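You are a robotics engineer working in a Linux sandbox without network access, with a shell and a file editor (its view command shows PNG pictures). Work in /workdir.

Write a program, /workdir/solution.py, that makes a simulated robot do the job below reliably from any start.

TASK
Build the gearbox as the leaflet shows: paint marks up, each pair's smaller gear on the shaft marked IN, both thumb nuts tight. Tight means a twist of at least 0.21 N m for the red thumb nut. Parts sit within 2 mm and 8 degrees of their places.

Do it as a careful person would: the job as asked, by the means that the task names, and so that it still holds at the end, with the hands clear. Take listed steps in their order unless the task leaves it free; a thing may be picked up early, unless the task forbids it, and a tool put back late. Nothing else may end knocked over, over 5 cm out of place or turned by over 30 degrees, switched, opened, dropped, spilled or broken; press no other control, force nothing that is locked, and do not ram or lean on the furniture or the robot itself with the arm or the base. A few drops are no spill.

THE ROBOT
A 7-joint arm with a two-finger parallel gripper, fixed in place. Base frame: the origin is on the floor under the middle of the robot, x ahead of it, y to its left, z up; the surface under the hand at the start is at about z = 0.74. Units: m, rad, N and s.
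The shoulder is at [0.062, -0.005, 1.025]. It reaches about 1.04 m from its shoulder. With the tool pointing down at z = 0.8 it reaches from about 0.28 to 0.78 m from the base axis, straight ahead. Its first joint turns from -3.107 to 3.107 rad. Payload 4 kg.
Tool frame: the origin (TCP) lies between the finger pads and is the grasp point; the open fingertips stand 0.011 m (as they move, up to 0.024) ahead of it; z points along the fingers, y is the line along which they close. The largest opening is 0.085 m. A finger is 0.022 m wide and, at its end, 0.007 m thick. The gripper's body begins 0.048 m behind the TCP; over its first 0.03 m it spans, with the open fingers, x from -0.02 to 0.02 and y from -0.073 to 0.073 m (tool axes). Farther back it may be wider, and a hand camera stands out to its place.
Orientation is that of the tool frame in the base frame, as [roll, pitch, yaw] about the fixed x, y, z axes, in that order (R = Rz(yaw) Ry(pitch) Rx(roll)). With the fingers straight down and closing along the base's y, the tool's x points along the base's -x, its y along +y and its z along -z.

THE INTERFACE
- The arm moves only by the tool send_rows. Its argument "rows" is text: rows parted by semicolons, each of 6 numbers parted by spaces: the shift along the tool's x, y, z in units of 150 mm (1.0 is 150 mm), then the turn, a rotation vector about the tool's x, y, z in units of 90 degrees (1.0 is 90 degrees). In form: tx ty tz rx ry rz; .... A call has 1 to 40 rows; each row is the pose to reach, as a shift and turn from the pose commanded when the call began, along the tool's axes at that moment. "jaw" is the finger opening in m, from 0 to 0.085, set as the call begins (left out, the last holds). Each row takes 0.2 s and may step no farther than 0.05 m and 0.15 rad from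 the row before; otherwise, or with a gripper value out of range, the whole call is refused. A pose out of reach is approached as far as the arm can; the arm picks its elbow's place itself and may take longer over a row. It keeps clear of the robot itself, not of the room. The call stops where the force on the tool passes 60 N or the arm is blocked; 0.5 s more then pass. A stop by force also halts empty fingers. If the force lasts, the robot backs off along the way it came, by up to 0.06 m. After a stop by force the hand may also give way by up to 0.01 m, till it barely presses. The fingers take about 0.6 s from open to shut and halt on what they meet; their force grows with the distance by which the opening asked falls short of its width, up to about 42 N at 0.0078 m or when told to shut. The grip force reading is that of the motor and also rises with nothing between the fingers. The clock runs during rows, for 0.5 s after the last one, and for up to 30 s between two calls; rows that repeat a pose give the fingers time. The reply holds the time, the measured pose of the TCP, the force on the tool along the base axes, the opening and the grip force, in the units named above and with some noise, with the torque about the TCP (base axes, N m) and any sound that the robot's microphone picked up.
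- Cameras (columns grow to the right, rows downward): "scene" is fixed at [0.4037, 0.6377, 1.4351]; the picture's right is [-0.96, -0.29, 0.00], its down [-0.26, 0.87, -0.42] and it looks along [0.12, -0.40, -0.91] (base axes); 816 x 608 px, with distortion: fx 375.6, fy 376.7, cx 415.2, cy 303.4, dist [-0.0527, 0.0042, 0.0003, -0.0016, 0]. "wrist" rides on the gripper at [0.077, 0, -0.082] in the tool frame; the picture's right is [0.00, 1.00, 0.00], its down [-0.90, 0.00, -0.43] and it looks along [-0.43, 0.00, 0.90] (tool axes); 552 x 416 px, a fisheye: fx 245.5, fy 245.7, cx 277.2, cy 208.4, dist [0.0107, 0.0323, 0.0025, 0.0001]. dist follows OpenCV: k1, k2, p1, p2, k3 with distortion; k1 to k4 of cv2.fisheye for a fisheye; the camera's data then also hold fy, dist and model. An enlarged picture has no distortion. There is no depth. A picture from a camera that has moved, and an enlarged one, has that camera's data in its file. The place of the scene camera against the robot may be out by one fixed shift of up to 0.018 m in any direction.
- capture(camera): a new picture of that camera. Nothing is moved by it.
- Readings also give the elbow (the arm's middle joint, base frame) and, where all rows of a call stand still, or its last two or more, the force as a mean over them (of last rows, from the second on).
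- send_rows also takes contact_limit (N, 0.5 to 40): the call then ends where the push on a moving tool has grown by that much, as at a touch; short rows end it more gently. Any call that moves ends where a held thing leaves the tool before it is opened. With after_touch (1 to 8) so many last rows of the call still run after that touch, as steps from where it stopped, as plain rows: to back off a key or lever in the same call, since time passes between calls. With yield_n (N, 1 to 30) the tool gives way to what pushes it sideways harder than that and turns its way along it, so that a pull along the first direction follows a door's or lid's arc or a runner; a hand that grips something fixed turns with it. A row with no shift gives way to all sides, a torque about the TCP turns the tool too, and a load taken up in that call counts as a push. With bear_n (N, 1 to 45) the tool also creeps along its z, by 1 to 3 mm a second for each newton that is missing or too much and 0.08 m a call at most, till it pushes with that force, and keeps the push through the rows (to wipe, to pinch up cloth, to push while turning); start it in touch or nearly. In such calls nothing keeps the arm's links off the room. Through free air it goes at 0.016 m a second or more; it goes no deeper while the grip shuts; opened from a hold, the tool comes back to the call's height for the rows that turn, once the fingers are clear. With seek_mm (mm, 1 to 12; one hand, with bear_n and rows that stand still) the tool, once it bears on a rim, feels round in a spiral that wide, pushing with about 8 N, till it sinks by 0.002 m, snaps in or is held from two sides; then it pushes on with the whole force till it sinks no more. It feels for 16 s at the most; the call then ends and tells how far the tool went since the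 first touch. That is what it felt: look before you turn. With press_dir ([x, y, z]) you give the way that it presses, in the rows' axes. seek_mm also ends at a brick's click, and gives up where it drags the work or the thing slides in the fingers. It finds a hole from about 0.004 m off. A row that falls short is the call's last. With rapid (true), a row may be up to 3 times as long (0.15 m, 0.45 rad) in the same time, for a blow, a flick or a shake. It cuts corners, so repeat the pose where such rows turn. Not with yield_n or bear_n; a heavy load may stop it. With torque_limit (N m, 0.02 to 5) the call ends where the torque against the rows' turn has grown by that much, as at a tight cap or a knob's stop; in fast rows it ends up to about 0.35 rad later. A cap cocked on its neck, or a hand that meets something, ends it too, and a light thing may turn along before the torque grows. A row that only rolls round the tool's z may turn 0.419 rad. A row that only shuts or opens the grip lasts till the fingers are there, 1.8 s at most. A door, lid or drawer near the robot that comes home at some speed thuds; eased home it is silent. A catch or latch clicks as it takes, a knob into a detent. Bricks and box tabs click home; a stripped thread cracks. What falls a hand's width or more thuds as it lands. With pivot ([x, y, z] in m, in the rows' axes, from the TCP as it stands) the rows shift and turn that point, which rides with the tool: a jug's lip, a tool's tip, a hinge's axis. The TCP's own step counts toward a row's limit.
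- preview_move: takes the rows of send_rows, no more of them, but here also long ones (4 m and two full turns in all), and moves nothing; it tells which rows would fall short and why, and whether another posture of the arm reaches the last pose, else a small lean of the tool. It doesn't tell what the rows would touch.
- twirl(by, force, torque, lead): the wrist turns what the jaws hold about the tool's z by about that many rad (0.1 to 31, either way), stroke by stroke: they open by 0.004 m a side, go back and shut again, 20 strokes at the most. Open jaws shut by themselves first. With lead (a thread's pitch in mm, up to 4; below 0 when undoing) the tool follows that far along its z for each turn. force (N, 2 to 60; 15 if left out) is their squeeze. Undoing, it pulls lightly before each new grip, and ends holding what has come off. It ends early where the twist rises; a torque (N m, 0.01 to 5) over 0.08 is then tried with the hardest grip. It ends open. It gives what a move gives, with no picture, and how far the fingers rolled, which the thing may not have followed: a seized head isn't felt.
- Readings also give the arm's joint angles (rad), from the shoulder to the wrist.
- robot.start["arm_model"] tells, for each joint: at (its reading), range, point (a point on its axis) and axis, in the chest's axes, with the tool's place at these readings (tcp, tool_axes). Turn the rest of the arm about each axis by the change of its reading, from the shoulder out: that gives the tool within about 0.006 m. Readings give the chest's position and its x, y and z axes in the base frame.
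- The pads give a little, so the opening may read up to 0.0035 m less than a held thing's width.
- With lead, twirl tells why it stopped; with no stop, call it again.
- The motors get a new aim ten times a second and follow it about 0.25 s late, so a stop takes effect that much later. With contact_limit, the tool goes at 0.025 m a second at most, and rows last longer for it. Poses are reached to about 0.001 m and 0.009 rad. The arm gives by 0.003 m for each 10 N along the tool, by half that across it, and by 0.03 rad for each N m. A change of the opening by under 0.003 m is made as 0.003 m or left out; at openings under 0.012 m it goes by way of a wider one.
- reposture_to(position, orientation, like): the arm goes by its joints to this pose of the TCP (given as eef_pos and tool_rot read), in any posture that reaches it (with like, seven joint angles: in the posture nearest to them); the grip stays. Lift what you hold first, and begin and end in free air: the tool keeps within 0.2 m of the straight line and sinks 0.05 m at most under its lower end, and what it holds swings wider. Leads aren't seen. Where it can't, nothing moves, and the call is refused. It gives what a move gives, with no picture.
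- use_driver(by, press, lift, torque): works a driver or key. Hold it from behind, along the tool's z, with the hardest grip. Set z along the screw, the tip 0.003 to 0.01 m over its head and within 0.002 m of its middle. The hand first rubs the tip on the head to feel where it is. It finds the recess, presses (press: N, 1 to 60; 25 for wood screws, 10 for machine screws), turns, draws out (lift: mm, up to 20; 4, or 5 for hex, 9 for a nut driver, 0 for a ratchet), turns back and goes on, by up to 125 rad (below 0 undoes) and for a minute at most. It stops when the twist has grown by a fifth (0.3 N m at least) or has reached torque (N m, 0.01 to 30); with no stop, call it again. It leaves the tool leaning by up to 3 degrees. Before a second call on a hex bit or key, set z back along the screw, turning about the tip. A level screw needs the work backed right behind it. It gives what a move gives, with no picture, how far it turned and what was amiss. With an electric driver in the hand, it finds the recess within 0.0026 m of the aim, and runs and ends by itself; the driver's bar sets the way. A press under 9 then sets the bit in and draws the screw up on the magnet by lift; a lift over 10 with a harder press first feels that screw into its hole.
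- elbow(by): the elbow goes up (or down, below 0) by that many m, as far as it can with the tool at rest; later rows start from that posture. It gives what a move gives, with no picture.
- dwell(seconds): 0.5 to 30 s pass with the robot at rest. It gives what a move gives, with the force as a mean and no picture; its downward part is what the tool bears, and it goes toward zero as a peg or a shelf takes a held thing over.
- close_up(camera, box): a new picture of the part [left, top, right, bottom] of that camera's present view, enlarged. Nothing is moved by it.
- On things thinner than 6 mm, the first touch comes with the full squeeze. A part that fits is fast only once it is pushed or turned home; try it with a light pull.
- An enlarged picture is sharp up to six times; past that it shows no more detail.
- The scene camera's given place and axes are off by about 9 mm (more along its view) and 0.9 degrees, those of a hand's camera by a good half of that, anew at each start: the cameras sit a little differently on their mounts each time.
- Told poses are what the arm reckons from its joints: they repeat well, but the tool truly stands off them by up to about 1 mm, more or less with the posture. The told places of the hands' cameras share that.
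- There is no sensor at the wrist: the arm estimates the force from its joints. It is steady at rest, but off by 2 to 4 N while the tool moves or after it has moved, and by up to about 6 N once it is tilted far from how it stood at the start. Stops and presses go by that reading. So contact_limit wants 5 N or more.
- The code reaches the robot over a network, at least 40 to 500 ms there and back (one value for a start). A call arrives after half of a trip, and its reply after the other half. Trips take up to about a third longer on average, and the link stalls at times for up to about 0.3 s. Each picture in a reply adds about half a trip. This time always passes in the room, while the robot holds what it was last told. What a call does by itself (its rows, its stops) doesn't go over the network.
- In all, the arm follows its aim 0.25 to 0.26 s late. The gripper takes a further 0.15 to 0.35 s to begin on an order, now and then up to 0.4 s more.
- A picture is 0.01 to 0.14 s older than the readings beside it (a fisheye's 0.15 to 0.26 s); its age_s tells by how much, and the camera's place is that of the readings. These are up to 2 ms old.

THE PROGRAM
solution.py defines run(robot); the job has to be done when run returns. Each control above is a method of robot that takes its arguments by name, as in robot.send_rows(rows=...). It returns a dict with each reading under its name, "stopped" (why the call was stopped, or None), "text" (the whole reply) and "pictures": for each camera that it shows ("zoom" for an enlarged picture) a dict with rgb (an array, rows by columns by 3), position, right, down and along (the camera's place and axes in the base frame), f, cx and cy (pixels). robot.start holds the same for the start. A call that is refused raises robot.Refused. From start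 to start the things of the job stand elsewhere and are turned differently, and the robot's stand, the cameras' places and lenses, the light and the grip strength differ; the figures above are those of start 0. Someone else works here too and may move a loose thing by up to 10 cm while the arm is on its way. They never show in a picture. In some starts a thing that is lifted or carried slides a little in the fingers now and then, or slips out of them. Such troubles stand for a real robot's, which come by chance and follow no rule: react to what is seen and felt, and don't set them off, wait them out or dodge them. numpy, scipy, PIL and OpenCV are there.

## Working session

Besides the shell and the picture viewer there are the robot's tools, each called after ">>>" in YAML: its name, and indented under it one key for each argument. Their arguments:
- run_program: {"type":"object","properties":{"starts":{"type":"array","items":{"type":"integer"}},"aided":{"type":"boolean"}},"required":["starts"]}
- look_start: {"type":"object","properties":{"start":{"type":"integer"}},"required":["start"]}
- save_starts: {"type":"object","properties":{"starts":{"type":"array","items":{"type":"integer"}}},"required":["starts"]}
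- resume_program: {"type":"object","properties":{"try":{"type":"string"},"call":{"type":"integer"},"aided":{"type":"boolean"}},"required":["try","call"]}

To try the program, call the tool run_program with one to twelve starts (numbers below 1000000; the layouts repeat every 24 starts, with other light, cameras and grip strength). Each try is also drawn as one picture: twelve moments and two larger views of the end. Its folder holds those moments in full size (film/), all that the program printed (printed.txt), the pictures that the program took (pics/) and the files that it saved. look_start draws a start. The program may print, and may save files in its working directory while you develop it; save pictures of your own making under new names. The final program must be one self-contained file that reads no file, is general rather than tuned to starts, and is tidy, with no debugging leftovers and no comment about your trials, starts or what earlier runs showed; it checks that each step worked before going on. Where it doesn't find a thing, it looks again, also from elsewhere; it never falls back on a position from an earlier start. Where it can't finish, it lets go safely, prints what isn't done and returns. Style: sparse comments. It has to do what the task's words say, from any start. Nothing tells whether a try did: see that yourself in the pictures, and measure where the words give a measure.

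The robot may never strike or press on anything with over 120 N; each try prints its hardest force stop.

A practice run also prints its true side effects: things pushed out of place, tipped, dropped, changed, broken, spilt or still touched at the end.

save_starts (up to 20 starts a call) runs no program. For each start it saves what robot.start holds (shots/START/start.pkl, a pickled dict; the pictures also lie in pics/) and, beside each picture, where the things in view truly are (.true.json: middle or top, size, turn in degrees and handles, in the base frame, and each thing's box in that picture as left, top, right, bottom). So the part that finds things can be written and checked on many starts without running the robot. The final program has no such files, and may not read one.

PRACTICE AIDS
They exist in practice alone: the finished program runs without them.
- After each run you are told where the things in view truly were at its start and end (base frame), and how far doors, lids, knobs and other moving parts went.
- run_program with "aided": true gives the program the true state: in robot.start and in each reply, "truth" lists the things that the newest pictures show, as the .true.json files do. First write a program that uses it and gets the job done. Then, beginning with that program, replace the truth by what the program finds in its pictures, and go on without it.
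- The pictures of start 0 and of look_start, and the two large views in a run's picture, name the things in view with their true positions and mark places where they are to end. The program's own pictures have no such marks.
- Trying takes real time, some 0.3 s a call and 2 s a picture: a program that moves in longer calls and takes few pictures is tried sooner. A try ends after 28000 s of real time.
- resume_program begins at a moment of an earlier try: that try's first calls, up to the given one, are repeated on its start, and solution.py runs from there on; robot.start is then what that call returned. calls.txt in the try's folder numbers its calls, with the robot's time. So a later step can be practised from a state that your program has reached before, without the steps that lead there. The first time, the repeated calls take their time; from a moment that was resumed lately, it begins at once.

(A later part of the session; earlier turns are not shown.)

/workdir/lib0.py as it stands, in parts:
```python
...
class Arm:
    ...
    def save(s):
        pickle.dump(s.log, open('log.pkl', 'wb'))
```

>>> run_program:
  starts: [1]
  aided: true

```text
start 1: the program ran to its end; ended at 112 s after 109 calls; force stops 0; side effects: none; picture: runs/005_start1/film.png
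truly, at the start (base frame, m): gearbox end plate middle [0.569, 0.261, 0.806], turned -45.0 degrees; bronze bush middle [0.633, 0.032, 0.748], turned -45.0 degrees; bronze bush middle [0.67, 0.055, 0.748], turned -112.0 degrees; small red marked gear middle [0.291, 0.337, 0.75], turned 131.0 degrees; large red marked gear middle [0.341, 0.553, 0.75], turned -45.0 degrees; small yellow marked gear middle [0.262, 0.426, 0.75], turned 9.0 degrees; large yellow marked gear middle [0.41, 0.368, 0.75], turned -45.0 degrees; small green marked gear middle [0.361, 0.304, 0.75], turned -45.0 degrees; large green marked gear middle [0.163, 0.39, 0.746], turned -98.0 degrees; small blue marked gear middle [0.217, 0.326, 0.746], turned -25.0 degrees; large blue marked gear middle [0.404, 0.489, 0.75], turned -45.0 degrees; white marked gear middle [0.225, 0.603, 0.746], turned -148.0 degrees; white marked gear middle [0.499, 0.424, 0.75], turned 148.0 degrees; black spacer middle [0.675, -0.01, 0.75], turned -45.0 degrees; black spacer middle [0.769, -0.033, 0.75], turned -45.0 degrees; bearing plate middle [0.855, 0.128, 0.758], turned 44.0 degrees
truly, at the end (base frame, m): gearbox end plate middle [0.569, 0.261, 0.806], turned -45.0 degrees; bronze bush middle [0.633, 0.032, 0.748], turned -45.0 degrees; bronze bush middle [0.67, 0.055, 0.748], turned -112.0 degrees; small red marked gear middle [0.291, 0.337, 0.75], turned 131.0 degrees; large red marked gear middle [0.341, 0.553, 0.75], turned -45.0 degrees; small yellow marked gear middle [0.262, 0.426, 0.75], turned 9.0 degrees; large yellow marked gear middle [0.41, 0.368, 0.75], turned -45.0 degrees; small green marked gear middle [0.361, 0.304, 0.75], turned -45.0 degrees; large green marked gear middle [0.163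, 0.39, 0.746], turned -98.0 degrees; small blue marked gear middle [0.217, 0.326, 0.746], turned -25.0 degrees; large blue marked gear middle [0.404, 0.489, 0.75], turned -45.0 degrees; white marked gear middle [0.225, 0.603, 0.746], turned -148.0 degrees; white marked gear middle [0.499, 0.424, 0.75], turned 148.0 degrees; black spacer middle [0.675, -0.01, 0.75], turned -45.0 degrees; black spacer middle [0.769, -0.033, 0.75], turned -45.0 degrees; bearing plate middle [0.855, 0.128, 0.758], turned 44.0 degrees
2 -0.901  0.885 -0.368] None [0.5, -1.3, -1.9] 98.7
move [0.4771 0.1691 0.772 ] err [ 0.5  0.3 -0.1] [-5.6  3.   5.6] [ 0.951  0.89   0.906  1.857 -0.909  0.88  -0.377] None [-0.3, -0.9, -1.0] 99.6
move [0.4771 0.1691 0.745 ] err [ 0.1  0.6 18.7] [-3.6  2.   3.6] [ 0.942  0.902  0.888  1.861 -0.927  0.86  -0.363] stopped in row 11: the force on the tool changed by as much as was asked; the commanded pose now lies on the row's line, as far along as the tool got [-0.4, 0.1, 0.5] 102.7
time: 102.7
eef_pos: [0.4772, 0.1697, 0.7637]
tool_rot: [3.138, -0.002, -0.789]
contact_force: [-0.4, 0.1, 0.5]
moment: [-0.15, -0.01, 0.02]
opening: 0.0203
finger_force: 0.0
joint angles: [0.942, 0.902, 0.888, 1.861, -0.927, 0.86, -0.363]
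elbow: [0.2619, 0.2649, 1.282]
joints allow a turn about the tool's z of: [2.967, -5.236]
chest position: [0.0, -0.0001, 1.0247]
chest axes: [[1.0, 0.0, 0.0], [0.0, 1.0, 0.0], [0.0, 0.0, 1.0]]
stopped in row 11: the force on the tool changed by as much as was asked; the commanded pose now lies on the row's line, as far along as the tool got
TOUCH 0.02 0.0203 [0.4772, 0.1697, 0.7637] [-0.4, 0.1, 0.4]
move [0.4771 0.1691 0.78  ] err [-0.4 -0.4 -0.1] [ 4.6 -0.  -5.4] [ 0.949  0.866  0.906  1.864 -0.897  0.878 -0.368] None [-1.0, -0.3, -1.7] 105.2
move [0.4771 0.1691 0.772 ] err [ 0.4  0.1 -0.1] [-3.6  2.   3.6] [ 0.948  0.887  0.899  1.857 -0.904  0.873 -0.379] None [0.8, -1.2, -0.1] 106.1
move [0.4771 0.1691 0.745 ] err [-0.1  0.3 18.5] [-3.6  2.   3.6] [ 0.939  0.899  0.881  1.862 -0.922  0.855 -0.367] stopped in row 10: the force on the tool changed by as much as was asked; the commanded pose now lies on the row's line, as far along as the tool got [0.5, -0.6, -0.2] 109.1
time: 109.1
eef_pos: [0.477, 0.1694, 0.7635]
tool_rot: [3.138, -0.002, -0.789]
contact_force: [0.5, -0.6, -0.2]
moment: [-0.04, 0.24, -0.04]
opening: 0.0
finger_force: 21.8
joint angles: [0.939, 0.899, 0.881, 1.862, -0.922, 0.855, -0.367]
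elbow: [0.2628, 0.2631, 1.2829]
joints allow a turn about the tool's z of: [2.967, -5.236]
chest position: [0.0, -0.0001, 1.0247]
chest axes: [[1.0, 0.0, 0.0], [0.0, 1.0, 0.0], [0.0, 0.0, 1.0]]
stopped in row 10: the force on the tool changed by as much as was asked; the commanded pose now lies on the row's line, as far along as the tool got
TOUCH 0.0 0.0 [0.477, 0.1696, 0.7635] [0.6, -0.5, -0.4]
move [0.4771 0.1691 0.85  ] err [-0.2 -0.9  0. ] [ 5.6 -0.  -3.4] [ 1.004  0.744  0.997  1.813 -0.742  1.004 -0.483] None [-0.2, 0.7, -2.4] 111.5
```

```bash
cd /workdir; ls runs runs/005_start1
```

```text
runs:
003_start1
004_start1
005_start1

runs/005_start1:
calls.txt
film
film.png
log.pkl
pics
printed.txt
solution.py
```

```bash
cd /workdir; grep -E "^move|TOUCH" runs/005_start1/printed.txt | cut -c1-190; cat > dv.py <<'E'
import sys,pickle,cv2,numpy as np,re
def mont(ims,n,out='/workdir/tmp/m.png',w=None):
    L=[]
    for im in ims:
        tag=None
        if isinstance(im,tuple): tag,im=im
        if im.ndim==2: im=np.dstack([im]*3)
        im=np.ascontiguousarray(np.clip(im,0,255).astype(np.uint8)[...,::-1])
        if w: im=cv2.resize(im,(w,int(im.shape[0]*w/im.shape[1])),interpolation=cv2.INTER_AREA if w<im.shape[1] else cv2.INTER_CUBIC)
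        if tag: cv2.putText(im,str(tag),(4,14),0,0.5,(255,0,255),1)
        L.append(im)
    H=max(i.shape[0] for i in L); W=max(i.shape[1] for i in L)
    L=[np.pad(i,((0,H-i.shape[0]),(0,W-i.shape[1]),(0,0))) for i in L]
    while len(L)%n: L.append(np.zeros_like(L[0]))
    cv2.imwrite(out,np.vstack([np.hstack(L[i:i+n]) for i in range(0,len(L),n)]))
if __name__=='__main__':
    log=pickle.load(open(sys.argv[1],'rb'))
    sel=[(f"{i} {p['tag']}",p['rgb']) for i,p in enumerate(log) if re.search(sys.argv[2],p['tag'])]
    mont(sel,int(sys.argv[3]),w=int(sys.argv[4]) if len(sys.argv)>4 else None)
E
python3 dv.py runs/005_start1/log.pkl '^g[024]' 4 480
```

```text
move [0.569 0.261 0.97 ] err [ 0.6  0.2 -0.1] [6.6 5.  2.2] [ 0.569  0.693  0.201  1.108 -0.133  1.361  1.97 ] None [-0.1, 0.1, -1.5] 2.4
move [0.569 0.261 0.92 ] err [-0.1 -0.7  0.2] [-2. -4. -2.] [ 0.583  0.726  0.222  1.211 -0.157  1.227  1.995] None [-0.1, 0.2, -0.4] 3.5
move [0.569 0.261 0.92 ] err [0.1 0.4 0. ] [-5.6 -3.  -1.8] [ 0.588  0.719  0.222  1.225 -0.154  1.206  1.991] None [0.4, 0.9, -1.0] 4.4
move [0.569 0.261 0.92 ] err [ 0.3  0.4 -0.1] [3.6 2.  0.2] [ 0.585  0.728  0.22   1.208 -0.155  1.227  1.991] None [0.2, 0.6, -0.7] 5.4
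move [0.569 0.261 0.92 ] err [-0.6  0.   0.3] [-3.6  2.  -2.2] [ 0.684  0.735  0.414  1.23  -0.29   1.23   1.3  ] None [0.6, -1.2, -2.3] 8.4
move [0.569 0.261 0.92 ] err [ 0.  -0.8  0.2] [-3.6  2.  -2.2] [ 0.682  0.735  0.412  1.229 -0.29   1.23   1.302] None [-0.1, -0.6, -2.0] 9.3
move [0.569 0.261 0.92 ] err [0.5 0.9 0.1] [ 0.6 -5.  10.4] [ 0.771  0.773  0.599  1.216 -0.421  1.279  0.588] None [0.8, -1.1, -1.6] 12.3
move [0.569 0.261 0.92 ] err [-0.5 -0.2 -0.5] [ 1.6  2.  -6.6] [ 0.768  0.764  0.592  1.232 -0.419  1.264  0.611] None [0.2, -0.7, -0.9] 13.1
move [0.569 0.261 0.92 ] err [ 0.4 -0.2 -0.1] [-0.4 -0.   3. ] [ 0.848  0.806  0.778  1.23  -0.552  1.316 -0.099] None [-0.6, -1.4, -1.7] 16.0
move [0.569 0.261 0.92 ] err [ 0.2  0.  -0.1] [-0.4  0.   0. ] [ 0.848  0.806  0.777  1.23  -0.552  1.314 -0.096] None [-0.8, -1.4, -1.7] 16.9
move [0.569 0.261 0.92 ] err [-1.2  0.8 -0.3] [0.4 0.  3.6] [ 0.922  0.855  0.949  1.239 -0.677  1.367 -0.806] None [-0.7, 0.2, -0.5] 19.8
move [0.569 0.261 0.92 ] err [ 1.  -0.7  0.9] [ 1.6  2.  -0.4] [ 0.915  0.857  0.949  1.232 -0.677  1.37  -0.803] None [-0.8, 0.3, -0.5] 20.7
move [0.569 0.261 0.92 ] err [-0.2 -0.1 -0.6] [-3.6  2.  -6.8] [ 0.967  0.916  1.105  1.234 -0.796  1.436 -1.513] None [0.5, -0.3, -1.3] 23.7
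move [0.569 0.261 0.92 ] err [-0.1  0.3 -0.4] [-1.6  2.   1.2] [ 0.967  0.918  1.107  1.232 -0.796  1.438 -1.524] None [0.4, 0.0, -1.4] 24.5
move [0.569 0.261 0.92 ] err [-0.5 -0.1 -0.1] [ 1.6 -5.   1.8] [ 1.012  0.979  1.262  1.25  -0.916  1.503 -2.238] None [0.1, 0.1, -1.4] 27.4
move [0.569 0.261 0.92 ] err [ 0.4 -0.3  0.8] [-3.6  7.  -0.2] [ 0.998  0.984  1.257  1.225 -0.913  1.522 -2.244] None [-0.3, -0.1, -1.2] 28.3
move [0.569 0.261 0.92 ] err [ 0.   0.2 -0.2] [ 3.6 -2.  -1.4] [ 0.922  0.859  0.958  1.239 -0.688  1.368 -0.794] None [1.7, -0.2, -0.4] 32.5
move [0.5124 0.3176 0.92  ] err [ 0.8 -0.5  0.1] [ 1.6 10.   1.6] [ 1.098  0.822  0.97   1.325 -0.663  1.325 -0.92 ] None [1.6, -1.3, -1.7] 33.5
move [0.5124 0.3176 0.92  ] err [-0.4  0.1 -0.2] [-3.6 -7.  -0.4] [ 1.084  0.822  0.96   1.316 -0.67   1.34  -0.915] None [1.4, -0.8, -2.9] 34.4
move [0.5124 0.3176 0.92  ] err [-0.5  0.3  0.3] [-3.6  0.  -1.6] [ 0.932  0.723  0.6    1.314 -0.405  1.225  0.471] None [-0.3, -2.4, -0.2] 37.7
move [0.5124 0.3176 0.92  ] err [ 0.5 -0.3  0.1] [ 5.6 -3.   1.4] [ 0.923  0.726  0.597  1.307 -0.41   1.234  0.476] None [-0.5, -1.9, 0.4] 38.6
move [0.6256 0.2044 0.92  ] err [-0.6  0.1 -0.7] [3.6 2.  1.6] [ 0.735  0.911  0.922  1.1   -0.691  1.421 -0.723] None [0.4, 0.0, -0.8] 41.9
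move [0.6256 0.2044 0.92  ] err [0.6 0.1 0.6] [ 3.6  4.  -0.4] [ 0.733  0.909  0.922  1.094 -0.689  1.422 -0.723] None [0.8, 0.0, -1.2] 42.8
move [0.6256 0.2044 0.92  ] err [-0.4  0.3  0.7] [ 0.6 -2.  -3.6] [ 0.609  0.836  0.592  1.082 -0.438  1.342  0.71 ] None [0.6, 0.0, -0.6] 46.1
move [0.6256 0.2044 0.92  ] err [ 0.1  0.4 -1. ] [ 0.6 -2.  -1.6] [ 0.609  0.838  0.592  1.082 -0.44   1.339  0.707] None [1.2, 0.0, -0.7] 47.0
move [0.569 0.261 0.95 ] err [ 0.  -0.9  0.7] [0.4 7.  2.4] [ 0.778  0.738  0.628  1.183 -0.422  1.34   0.599] None [-0.2, -1.4, -0.9] 48.5
move [ 0.718 -0.053  0.93 ] err [ 0.2  0.2 -1. ] [-0.4 -9.  -0.3] [ 0.323  0.75   0.752  1.384 -0.721  0.855  0.501] None [1.2, 1.3, 0.5] 51.0
move [ 0.718 -0.053  0.81 ] err [0.2 0.2 0.9] [-5.5  6.  -1.3] [ 0.222  1.047  0.717  1.091 -0.689  1.115  0.384] None [0.1, -0.2, -0.1] 52.5
move [ 0.718 -0.053  0.81 ] err [-0.2 -0.3 -0.8] [-0.4 -2.  -0.4] [ 0.215  1.052  0.714  1.079 -0.689  1.127  0.382] None [0.5, 0.3, -1.0] 53.5
move [ 0.718 -0.053  0.9  ] err [-0.3 -0.2  0.3] [ 4.  -2.   1.5] [ 0.312  0.777  0.721  1.433 -0.766  0.78   0.548] None [1.8, 1.6, -1.5] 55.5
move [ 0.75 -0.09  0.93] err [ 0.3 -0.3  0. ] [ 1.9  3.  -0.6] [ 0.253  0.77   0.717  1.382 -0.798  0.73   0.557] None [-1.4, 0.8, -0.4] 56.8
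move [ 0.75 -0.09  0.81] err [-0.2  0.8  0.3] [-3.4  1.   4.2] [ 0.169  1.07   0.728  1.059 -0.747  1.04   0.394] None [0.6, 0.2, -0.8] 58.6
move [ 0.75 -0.09  0.81] err [ 0.  -0.8 -0.5] [-0.9 -1.  -3.6] [ 0.162  1.073  0.724  1.054 -0.747  1.044  0.403] None [0.9, -0.2, -1.7] 59.4
move [ 0.75 -0.09  0.9 ] err [-0.3 -0.2  0.2] [-2.2 -3.   1.1] [ 0.237  0.801  0.677  1.414 -0.824  0.667  0.588] None [1.3, 1.1, -1.1] 61.6
move [0.855 0.128 0.93 ] err [ 0.8 -0.8  1.8] [1.7 1.  1.8] [ 0.394  0.867  0.473  1.278 -0.995  0.367  0.757] None [1.0, 1.2, -0.4] 64.5
move [0.855 0.128 0.818] err [ 0.5  0.7 -0.2] [0.3 3.  0.6] [ 0.394  1.134  0.635  0.942 -0.82   0.75   0.421] None [0.3, 0.1, -1.7] 66.7
move [0.855 0.128 0.818] err [ 0.  -0.2 -0.3] [0.3 3.  0.6] [ 0.394  1.133  0.634  0.946 -0.82   0.749  0.424] None [0.4, -0.2, -1.6] 67.6
move [0.855 0.128 0.9  ] err [-0.7  0.   0.2] [ 0.1 -8.  -1.7] [ 0.367  0.899  0.408  1.299 -1.026  0.302  0.815] None [-0.5, 1.0, -0.3] 69.8
move [0.4771 0.1691 0.92  ] err [ 0.3  0.9 -1.3] [5.6 7.  3.6] [ 1.091  0.677  1.148  1.723 -0.665  1.182 -0.548] None [-1.2, -0.4, -1.3] 72.6
move [0.4771 0.1691 0.78  ] err [-0.4 -0.1 -0.3] [-5.6 -7.   1.6] [ 0.967  0.892  0.948  1.852 -0.92   0.923 -0.358] None [0.5, -0.1, -0.1] 74.1
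move [0.4771 0.1691 0.772 ] err [-0.6 -0.2 -0.2] [7.6 0.  1.6] [ 0.963  0.897  0.93   1.873 -0.948  0.887 -0.333] None [1.0, -0.8, -0.9] 74.9
move [0.4771 0.1691 0.745 ] err [0.  0.3 5.4] [-1.6  2.  -5.4] [ 0.942  0.935  0.892  1.868 -0.977  0.853 -0.314] stopped in row 26: the force on the tool changed by as much as was asked; th
TOUCH 0.085 0.0853 [0.4772, 0.1695, 0.7505] [-0.3, -0.7, -1.5]
move [0.4771 0.1691 0.78  ] err [ 0.6 -0.3 -0.3] [-1.6  2.  -5.4] [ 0.965  0.883  0.934  1.857 -0.913  0.901 -0.36 ] None [1.1, -1.3, -1.1] 83.7
move [0.4771 0.1691 0.772 ] err [-0.5  0.1  0.3] [-1.6  2.   3.6] [ 0.96   0.895  0.923  1.862 -0.927  0.888 -0.36 ] None [-0.1, -1.6, -1.1] 84.7
move [0.4771 0.1691 0.745 ] err [-0.2  0.7 13.2] [-1.6  2.   3.6] [ 0.946  0.918  0.895  1.866 -0.953  0.86  -0.342] stopped in row 17: the force on the tool changed by as much as was asked;
TOUCH 0.06 0.0603 [0.477, 0.1698, 0.7582] [-0.1, -1.2, -1.0]
move [0.4771 0.1691 0.78  ] err [ 0.5 -0.9  0. ] [ 1.6 -5.   1.6] [ 0.951  0.876  0.922  1.857 -0.908  0.899 -0.365] None [0.3, -0.9, -1.6] 91.6
move [0.4771 0.1691 0.772 ] err [-0.7 -0.2 -0.4] [ 0.6 -5.   3.6] [ 0.946  0.89   0.908  1.862 -0.923  0.883 -0.356] None [1.2, -0.6, -1.7] 92.5
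move [0.4771 0.1691 0.745 ] err [-0.3  0.2 17. ] [ 1.6 -0.  -3.4] [ 0.941  0.904  0.888  1.868 -0.941  0.855 -0.342] stopped in row 14: the force on the tool changed by as much as was asked;
TOUCH 0.04 0.0403 [0.4767, 0.1694, 0.762] [1.2, -1.8, -0.8]
move [0.4771 0.1691 0.78  ] err [-0.1 -0.5 -0.3] [ 1.6 -0.  -3.4] [ 0.955  0.871  0.915  1.862 -0.901  0.885 -0.368] None [0.5, -1.3, -1.9] 98.7
move [0.4771 0.1691 0.772 ] err [ 0.5  0.3 -0.1] [-5.6  3.   5.6] [ 0.951  0.89   0.906  1.857 -0.909  0.88  -0.377] None [-0.3, -0.9, -1.0] 99.6
move [0.4771 0.1691 0.745 ] err [ 0.1  0.6 18.7] [-3.6  2.   3.6] [ 0.942  0.902  0.888  1.861 -0.927  0.86  -0.363] stopped in row 11: the force on the tool changed by as much as was asked;
TOUCH 0.02 0.0203 [0.4772, 0.1697, 0.7637] [-0.4, 0.1, 0.4]
move [0.4771 0.1691 0.78  ] err [-0.4 -0.4 -0.1] [ 4.6 -0.  -5.4] [ 0.949  0.866  0.906  1.864 -0.897  0.878 -0.368] None [-1.0, -0.3, -1.7] 105.2
move [0.4771 0.1691 0.772 ] err [ 0.4  0.1 -0.1] [-3.6  2.   3.6] [ 0.948  0.887  0.899  1.857 -0.904  0.873 -0.379] None [0.8, -1.2, -0.1] 106.1
move [0.4771 0.1691 0.745 ] err [-0.1  0.3 18.5] [-3.6  2.   3.6] [ 0.939  0.899  0.881  1.862 -0.922  0.855 -0.367] stopped in row 10: the force on the tool changed by as much as was asked;
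TOUCH 0.0 0.0 [0.477, 0.1696, 0.7635] [0.6, -0.5, -0.4]
move [0.4771 0.1691 0.85  ] err [-0.2 -0.9  0. ] [ 5.6 -0.  -3.4] [ 1.004  0.744  0.997  1.813 -0.742  1.004 -0.483] None [-0.2, 0.7, -2.4] 111.5
```

View /workdir/tmp/m.png

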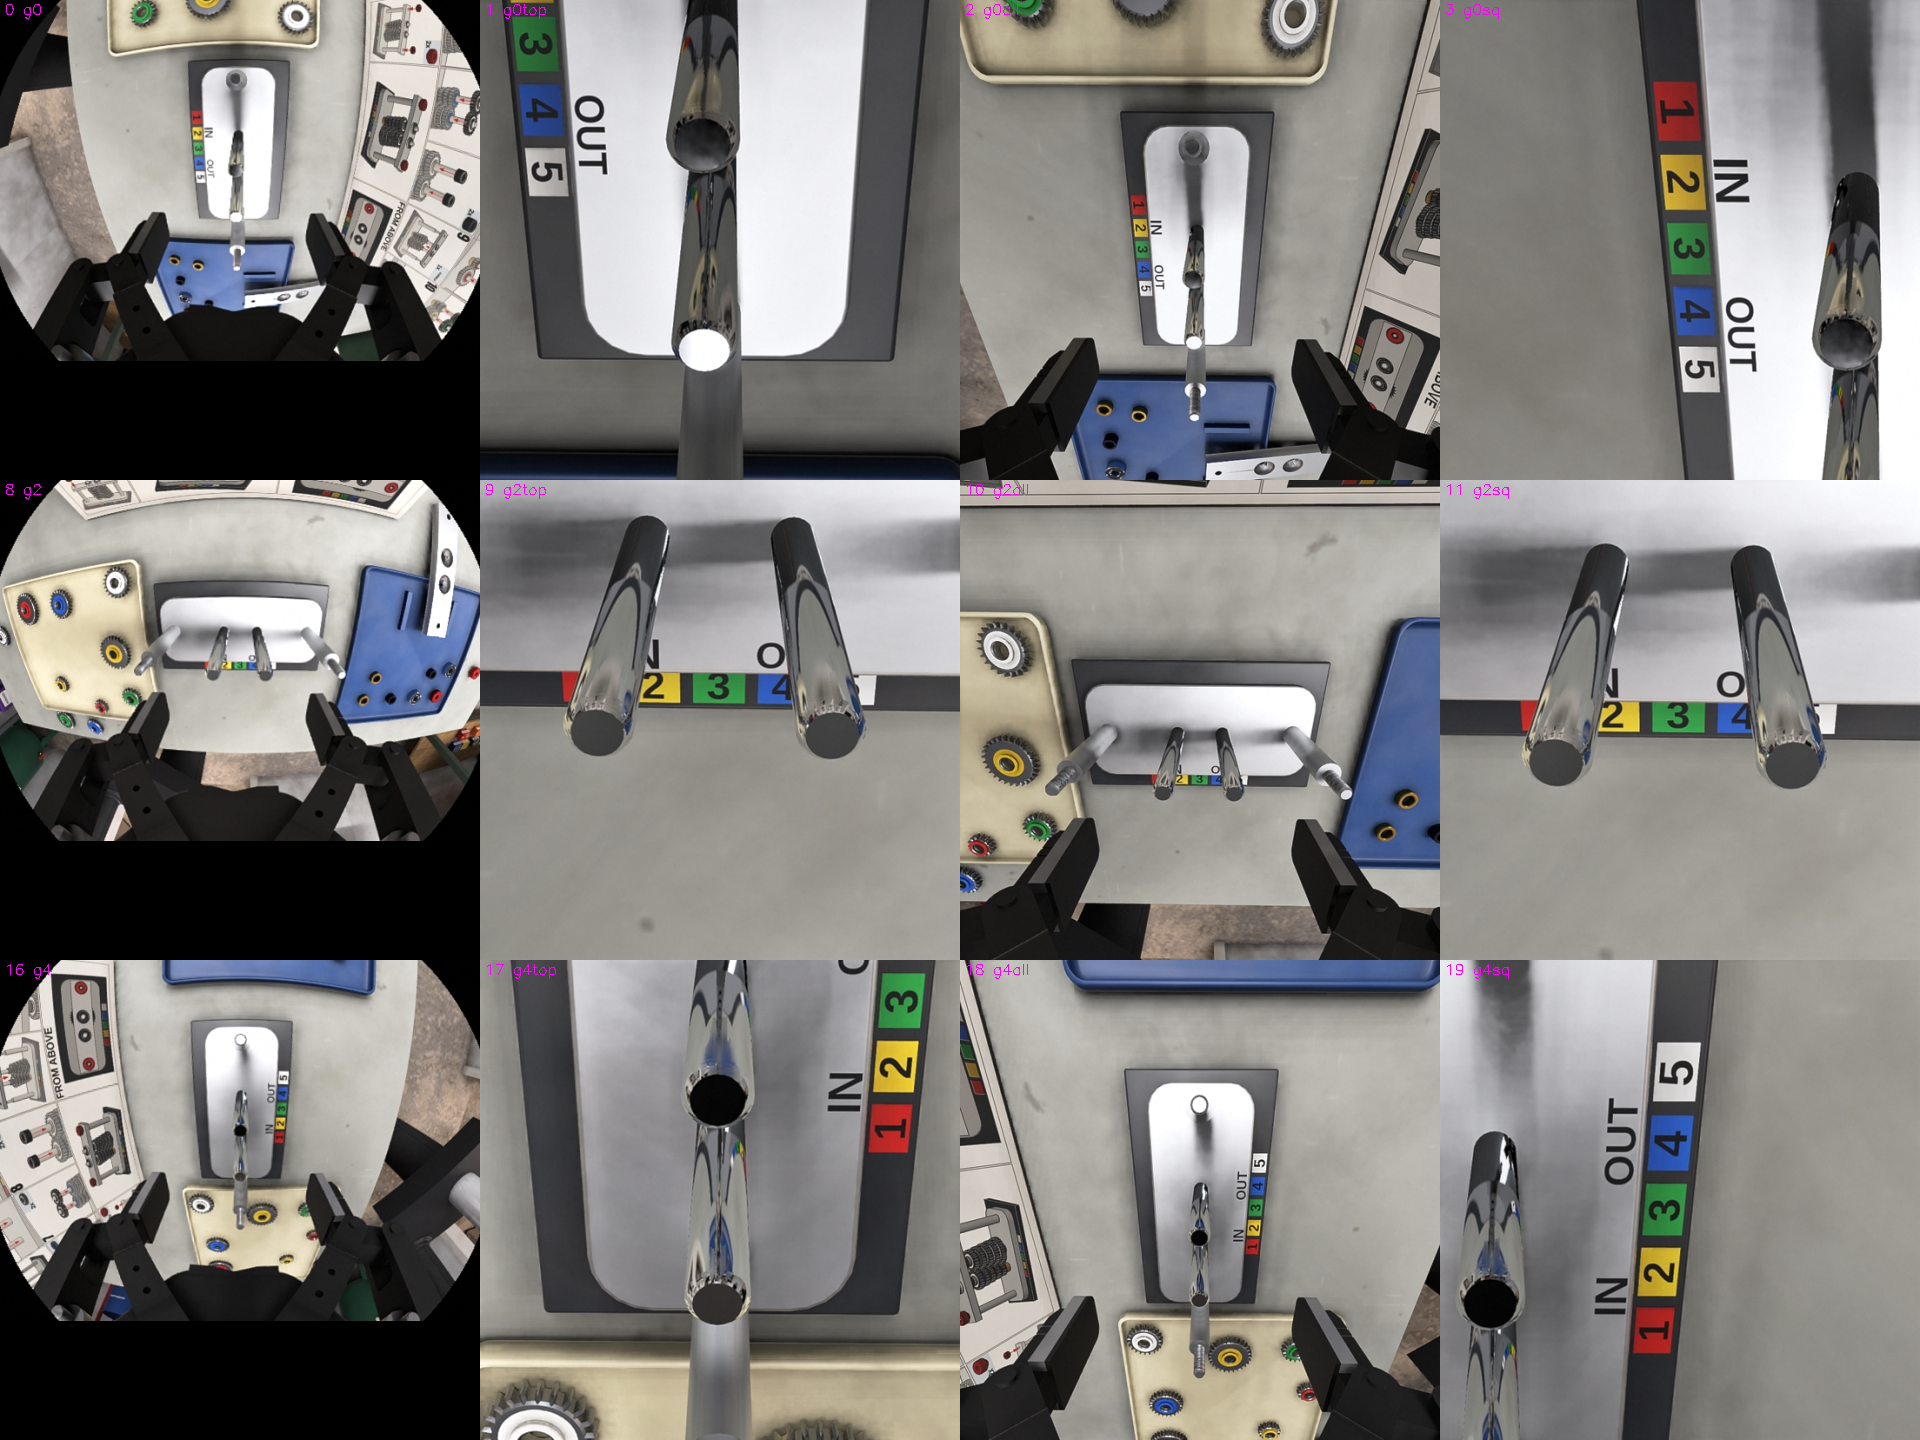

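```bash
cd /workdir; python3 dv.py runs/005_start1/log.pkl 'stud|farz|fing0.0[24]' 4 480
```

```text
(no output)
```

View /workdir/tmp/m.png

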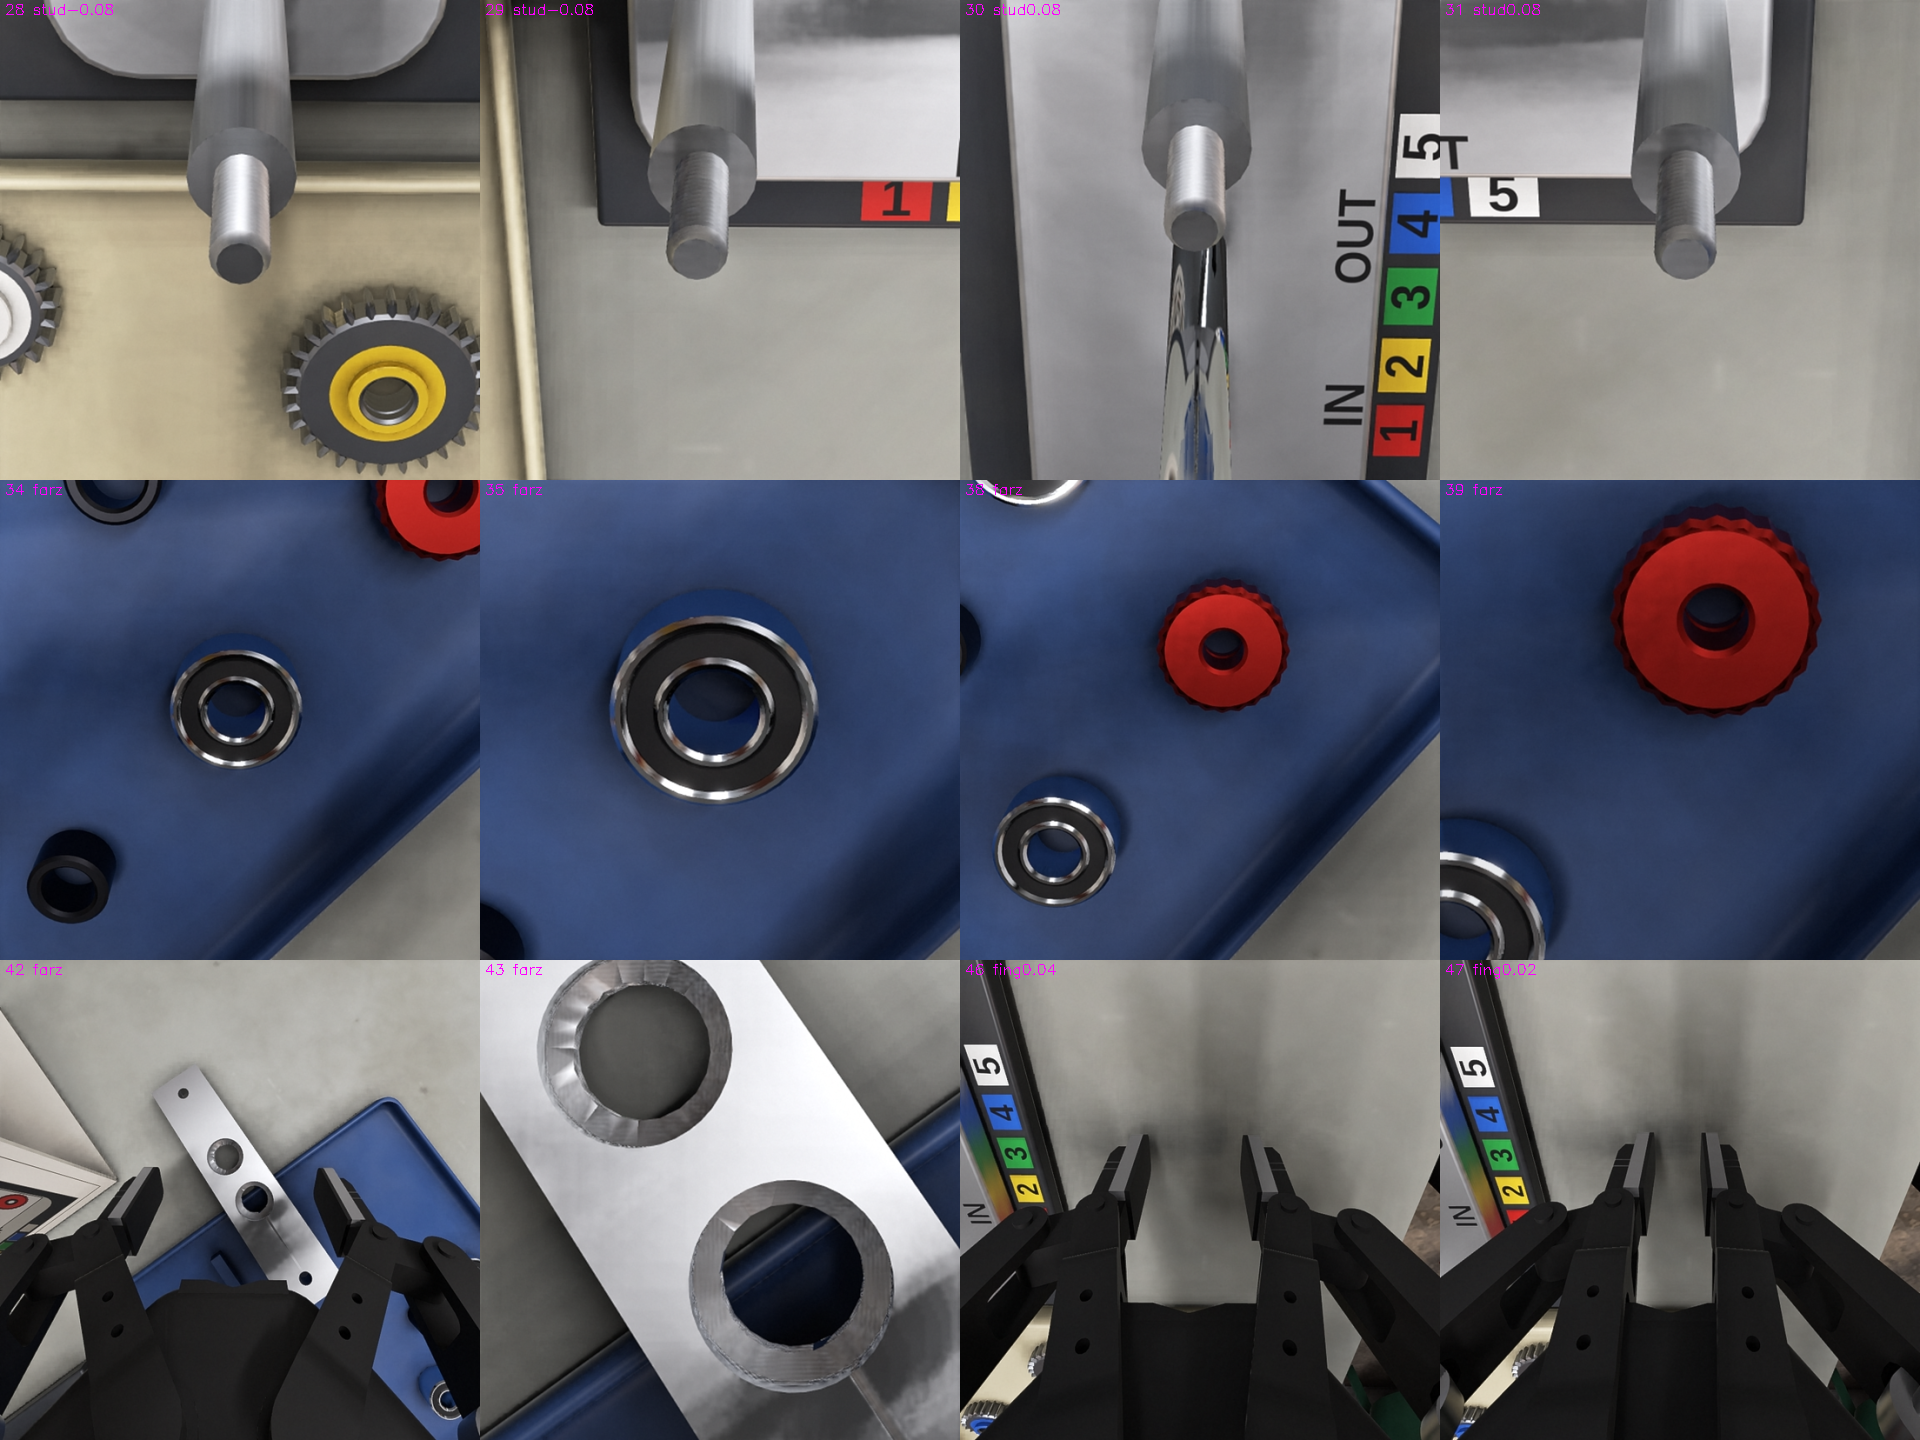

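```bash
cd /workdir; cat > geo0.py <<'E'
import pickle,numpy as np,cv2
from scipy.spatial.transform import Rotation as Rot
log=pickle.load(open('runs/005_start1/log.pkl','rb'))
np.set_printoptions(precision=5,suppress=True,linewidth=150)
def camR(p): return np.array([p['right'],p['down'],p['along']]).T
t=np.array([(p['position']-p['p'])@p['R'] for p in log]); print(t.mean(0),t.std(0))
M=np.array([p['R'].T@camR(p) for p in log]); print(M.mean(0),M.std(0))
for p in log[:8]: print(p['tag'],p['position'],p['p'],p['along'],p['f'],p['cx'],p['cy'],p['rgb'].shape,p['age_s'])
for s in range(24):
    d=pickle.load(open(f'shots/{s}/start.pkl','rb')); p=d['pictures']['wrist']; R=Rot.from_euler('xyz',d['tool_rot']).as_matrix()
    print(s,(p['position']-d['eef_pos'])@R,R.T@p['along'],p['f'],p['fy'],p['cx'],p['cy'],p['dist'],d['pictures']['scene']['f'])
E
python3 geo0.py
```

```text
[ 0.07698  0.00009 -0.0821 ] [0.00023 0.00028 0.00021]
[[ 0.00073 -0.90231 -0.43104]
 [ 1.       0.00066  0.00031]
 [ 0.00002 -0.43103  0.90232]] [[0.00068 0.00053 0.0011 ]
 [0.00002 0.00084 0.00073]
 [0.00092 0.00108 0.00054]]
g0 [0.5151 0.3158 1.0024] [0.5693 0.2614 0.9199] [ 0.2994 -0.3049 -0.9041] 245.5 277.2 208.4 (416, 552, 3) 0.236
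g0top [0.5151 0.3158 1.0024] [0.5693 0.2614 0.9199] [ 0.2994 -0.3049 -0.9041] 1075.9 281.8 216.2 (552, 552, 3) 0.219
g0all [0.5151 0.3158 1.0024] [0.5693 0.2614 0.9199] [ 0.2994 -0.3049 -0.9041] 328.4 276.2 337.3 (552, 552, 3) 0.235
g0sq [0.5151 0.3158 1.0024] [0.5693 0.2614 0.9199] [ 0.2994 -0.3049 -0.9041] 1015.4 491.8 442.5 (552, 552, 3) 0.218
g1 [0.5684 0.337  1.0023] [0.569  0.2602 0.9202] [ 0.0032 -0.4292 -0.9032] 245.5 277.2 208.4 (416, 552, 3) 0.242
g1top [0.5684 0.337  1.0022] [0.569  0.2602 0.9202] [ 0.0032 -0.4293 -0.9031] 1076.9 281.5 220.8 (552, 552, 3) 0.224
g1all [0.5684 0.337  1.0022] [0.569  0.2602 0.9202] [ 0.0032 -0.4293 -0.9031] 327.6 278.7 339.6 (552, 552, 3) 0.237
g1sq [0.5684 0.337  1.0023] [0.569  0.2602 0.9202] [ 0.0033 -0.4292 -0.9031] 1057.2 427.6 306.5 (552, 552, 3) 0.216
0 [ 0.0772   0.00012 -0.0819 ] [-0.4288  -0.00166  0.9034 ] 245.5 245.7 277.2 208.4 [0.0107 0.0323 0.0025 0.0001] 375.6
1 [ 0.0771   0.00005 -0.0821 ] [-0.4295  -0.00018  0.9031 ] 245.5 245.7 277.2 208.4 [0.0107 0.0323 0.0025 0.0001] 388.5
2 [ 0.07734 -0.00021 -0.08225] [-0.4316   0.00051  0.90217] 245.5 245.7 277.2 208.4 [0.0107 0.0323 0.0025 0.0001] 318.0
3 [ 0.077    0.00009 -0.082  ] [-0.4294   0.00138  0.9031 ] 245.5 245.7 277.2 208.4 [0.0107 0.0323 0.0025 0.0001] 404.0
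4 [ 0.07696 -0.00041 -0.08215] [-0.43011  0.00039  0.90274] 245.5 245.7 277.2 208.4 [0.0107 0.0323 0.0025 0.0001] 430.3
5 [ 0.07684  0.00021 -0.08235] [-0.42969  0.00011  0.90296] 245.5 245.7 277.2 208.4 [0.0107 0.0323 0.0025 0.0001] 450.1
6 [ 0.0771  0.     -0.0823] [-0.4311  -0.00148  0.9023 ] 245.5 245.7 277.2 208.4 [0.0107 0.0323 0.0025 0.0001] 351.7
7 [ 0.0768   0.00038 -0.0824 ] [-0.4309  -0.00109  0.9024 ] 245.5 245.7 277.2 208.4 [0.0107 0.0323 0.0025 0.0001] 357.4
8 [ 0.0768   0.00022 -0.0821 ] [-0.4306   0.00049  0.9026 ] 245.5 245.7 277.2 208.4 [0.0107 0.0323 0.0025 0.0001] 386.2
9 [ 0.07692 -0.00036 -0.08198] [-0.4313   0.00026  0.90213] 245.5 245.7 277.2 208.4 [0.0107 0.0323 0.0025 0.0001] 362.9
10 [ 0.0769   0.00007 -0.082  ] [-0.428   -0.00025  0.9038 ] 245.5 245.7 277.2 208.4 [0.0107 0.0323 0.0025 0.0001] 379.8
11 [ 0.0766   0.00022 -0.0827 ] [-0.4295  -0.00029  0.903  ] 245.5 245.7 277.2 208.4 [0.0107 0.0323 0.0025 0.0001] 421.6
12 [ 0.07704 -0.00002 -0.08215] [-0.42949 -0.00061  0.90306] 245.5 245.7 277.2 208.4 [0.0107 0.0323 0.0025 0.0001] 372.2
13 [ 0.0773  -0.00002 -0.0821 ] [-0.4304  -0.00161  0.9027 ] 245.5 245.7 277.2 208.4 [0.0107 0.0323 0.0025 0.0001] 362.6
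14 [ 0.07708 -0.00016 -0.08212] [-0.4275   0.00101  0.90397] 245.5 245.7 277.2 208.4 [0.0107 0.0323 0.0025 0.0001] 339.2
15 [ 0.077   -0.00018 -0.0824 ] [-0.4305   0.00044  0.9026 ] 245.5 245.7 277.2 208.4 [0.0107 0.0323 0.0025 0.0001] 393.1
16 [ 0.0769   0.00012 -0.0823 ] [-0.4308  -0.00266  0.9024 ] 245.5 245.7 277.2 208.4 [0.0107 0.0323 0.0025 0.0001] 348.3
17 [ 0.077   -0.00026 -0.082  ] [-0.4293   0.00035  0.9032 ] 245.5 245.7 277.2 208.4 [0.0107 0.0323 0.0025 0.0001] 330.0
18 [ 0.07704  0.00027 -0.08195] [-0.43    -0.00062  0.90286] 245.5 245.7 277.2 208.4 [0.0107 0.0323 0.0025 0.0001] 380.9
19 [ 0.0769  0.0002 -0.0818] [-0.4298  -0.00198  0.9029 ] 245.5 245.7 277.2 208.4 [0.0107 0.0323 0.0025 0.0001] 382.2
20 [ 0.07664 -0.00033 -0.08245] [-0.42849  0.00045  0.90356] 245.5 245.7 277.2 208.4 [0.0107 0.0323 0.0025 0.0001] 404.0
21 [ 0.0772  -0.00035 -0.082  ] [-0.43021  0.00178  0.9028 ] 245.5 245.7 277.2 208.4 [0.0107 0.0323 0.0025 0.0001] 339.8
22 [ 0.0772  -0.00001 -0.082  ] [-0.4285  -0.00019  0.9036 ] 245.5 245.7 277.2 208.4 [0.0107 0.0323 0.0025 0.0001] 400.2
23 [ 0.07677 -0.00002 -0.08221] [-0.42959 -0.00119  0.90302] 245.5 245.7 277.2 208.4 [0.0107 0.0323 0.0025 0.0001] 432.2
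```

```bash
cd /workdir; cat > vis0.py <<'E'
import pickle,numpy as np,cv2,math
from scipy.spatial.transform import Rotation as Rot
from scipy.optimize import least_squares
from dv import mont
np.set_printoptions(precision=4,suppress=True,linewidth=150)
class View:
    def __init__(s,pic,X=np.zeros(6)):
        s.pic=pic; s.img=pic['rgb'].astype(np.float32)
        s.R0=Rot.from_matrix(np.array([pic['right'],pic['down'],pic['along']]).T).as_matrix(); s.p0=np.array(pic['position'])
        s.set(X)
    def set(s,X):
        s.p=s.p0+s.R0@X[:3]; s.R=s.R0@Rot.from_rotvec(X[3:]).as_matrix(); return s
    def project(s,P):
        q=(P-s.p)@s.R; pic=s.pic
        if pic.get('model')=='fisheye':
            r=np.hypot(q[...,0],q[...,1]); th=np.arctan2(r,q[...,2]); k=pic['dist']; t2=th*th
            d=th*(1+t2*(k[0]+t2*(k[1]+t2*(k[2]+t2*k[3]))))/np.maximum(r,1e-12)
        else: d=1/np.maximum(q[...,2],1e-3)
        return np.stack([pic['cx']+pic['f']*d*q[...,0],pic['cy']+pic.get('fy',pic['f'])*d*q[...,1]],-1)
    def sample(s,P):
        uv=s.project(P).astype(np.float32)
        return cv2.remap(s.img,uv[...,0],uv[...,1],cv2.INTER_LINEAR)
    def ray(s,uv,z):
        d=s.R@np.array([(uv[0]-s.pic['cx'])/s.pic['f'],(uv[1]-s.pic['cy'])/s.pic['f'],1]); return s.p+d*(z-s.p[2])/d[2]
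def grid(c,yaw,hx,hy,res):
    x=np.arange(-hx,hx+res/2,res); y=np.arange(hy,-hy-res/2,-res); X,Y=np.meshgrid(x,y)
    u=np.array([math.cos(yaw),math.sin(yaw),0]); v=np.array([-u[1],u[0],0])
    return np.array(c)+X[...,None]*u+Y[...,None]*v
E
cat > geo1.py <<'E'
from vis0 import *
log=pickle.load(open('runs/005_start1/log.pkl','rb'))
V=[View(p) for p in log if p['tag'].endswith('sq') or p['tag'].endswith('all')]
obs=[]
for v in V:
    hsv=cv2.cvtColor(v.pic['rgb'],cv2.COLOR_RGB2HSV).astype(int)
    for k,(h,dh) in enumerate([(0,8),(25,8),(66,15),(109,8)]):
        m=((np.abs((hsv[...,0]-h+90)%180-90)<dh)&(hsv[...,1]>130)&(hsv[...,2]>70)).astype(np.uint8)
        best=None
        for c in cv2.findContours(m,cv2.RETR_EXTERNAL,cv2.CHAIN_APPROX_NONE)[0]:
            if len(c)<30: continue
            W=np.array([v.ray(p[0],0.748) for p in c])
            (x,y),(a,b),ang=cv2.minAreaRect((W[:,:2]*1000).astype(np.float32))
            e=np.array([569,261])+np.array([.707,-.707])*(k-2)*17.5-np.array([.707,.707])*52
            if np.hypot(x-e[0],y-e[1])<14 and 9<min(a,b) and max(a,b)<19 and max(a,b)>13.5:
                uv=v.project(np.array([x/1000,y/1000,0.748])); obs.append((v,k,uv)); print(v.pic['tag'],k,round(x,1),round(y,1),round(a,1),round(b,1))
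obs=[o for o in obs if o[0].pic['tag'].endswith('sq')]
def res(x):
    out=[]
    for v,k,uv in obs:
        v.set(x[:6]); P=np.array([x[6]+(k-2)*x[9]*math.cos(x[8]),x[7]+(k-2)*x[9]*math.sin(x[8]),x[10]])
        out.append((v.project(P)-uv)/v.pic['f']*250)
    return np.r_[np.concatenate(out),(x[10]-0.748)*1000]
r=least_squares(res,[0,0,0,0,0,0,.532,.224,-.785,.0175,.748],loss='soft_l1',f_scale=0.2,x_scale=0.01)
print(r.x,np.std(r.fun)); print(r.fun[:-1].reshape(-1,2))
np.save('tmp/X1.npy',r.x[:6])
G=grid([0.569,0.261,0.748],r.x[8],0.125,0.075,0.0003)
mont([(v.pic['tag'],v.set(r.x[:6]).sample(G)) for v in V if v.pic['tag'] in('g0all','g2all','g4all','g6all','g0sq','g6sq')],2)
E
python3 geo1.py
```

```text
g0all 0 502.0 251.8 11.9 16.0
g0all 1 515.9 237.9 13.1 16.2
g0all 3 543.8 209.9 11.6 14.9
g0sq 0 502.4 251.8 12.0 15.7
g0sq 1 516.2 237.8 12.2 16.0
g0sq 2 530.2 223.8 11.2 14.9
g0sq 3 544.0 210.0 11.8 15.3
g1all 0 502.3 252.6 11.4 16.8
g1all 1 516.3 238.5 11.2 16.3
g1sq 0 502.7 252.7 11.1 16.1
g1sq 1 516.6 238.7 11.1 16.1
g2sq 2 531.4 225.0 9.4 15.3
g3all 0 505.0 252.7 11.6 16.8
g3all 3 546.8 210.6 11.5 16.4
g3sq 0 505.1 252.9 11.3 16.1
g3sq 1 518.7 239.1 11.2 15.4
g3sq 2 532.9 224.8 11.0 15.2
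g3sq 3 546.7 210.8 11.2 16.1
g4all 0 506.5 251.4 13.1 16.8
g4all 1 520.3 237.6 12.9 16.7
g4all 2 534.2 223.8 9.9 14.0
g4all 3 548.3 209.7 12.9 16.2
g4sq 0 506.1 251.7 12.3 16.1
g4sq 1 520.1 237.7 12.3 15.9
g4sq 2 534.1 223.6 12.0 15.5
g4sq 3 548.0 209.7 12.3 16.0
g5all 0 505.5 250.4 12.7 17.0
g5all 1 519.7 236.4 12.7 16.7
g5all 2 533.7 222.5 10.8 14.0
g5all 3 547.8 208.4 12.0 15.4
g5sq 0 505.7 250.6 12.3 16.3
g5sq 1 519.6 236.6 12.2 16.2
g5sq 2 533.5 222.7 11.5 15.7
g5sq 3 547.5 208.6 12.0 16.0
g6all 0 504.5 249.6 11.8 16.2
g6all 1 518.1 235.5 12.4 16.2
g6all 3 546.2 207.3 11.0 15.5
g6sq 0 504.3 249.6 12.0 16.0
g6sq 1 518.4 235.6 12.0 16.2
g6sq 2 532.2 221.6 11.3 15.3
g6sq 3 546.1 207.5 11.5 15.7
[ 0.0067  0.0264 -0.1411  0.0083 -0.0105 -0.0033  0.5123  0.2036 -0.7886  0.0304  0.748 ] 0.12986015248086896
[[-0.05    0.0832]
 [-0.0701  0.1012]
 [-0.1022 -0.0155]
 [-0.1296  0.1738]
 [ 0.4867 -0.061 ]
 [ 0.3911  0.0055]
 [-0.1893 -0.2259]
 [-0.1441  0.1286]
 [ 0.1152 -0.1216]
 [-0.1698  0.0256]
 [-0.1452 -0.0524]
 [ 0.0518  0.1148]
 [ 0.0371  0.0643]
 [-0.0082  0.0303]
 [-0.0341 -0.121 ]
 [ 0.0928  0.0341]
 [ 0.0604 -0.0006]
 [-0.067  -0.1438]
 [ 0.0656 -0.0587]
 [-0.0193  0.0385]
 [ 0.0241 -0.084 ]
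 [ 0.0307 -0.0088]
 [ 0.1238  0.0543]]
```

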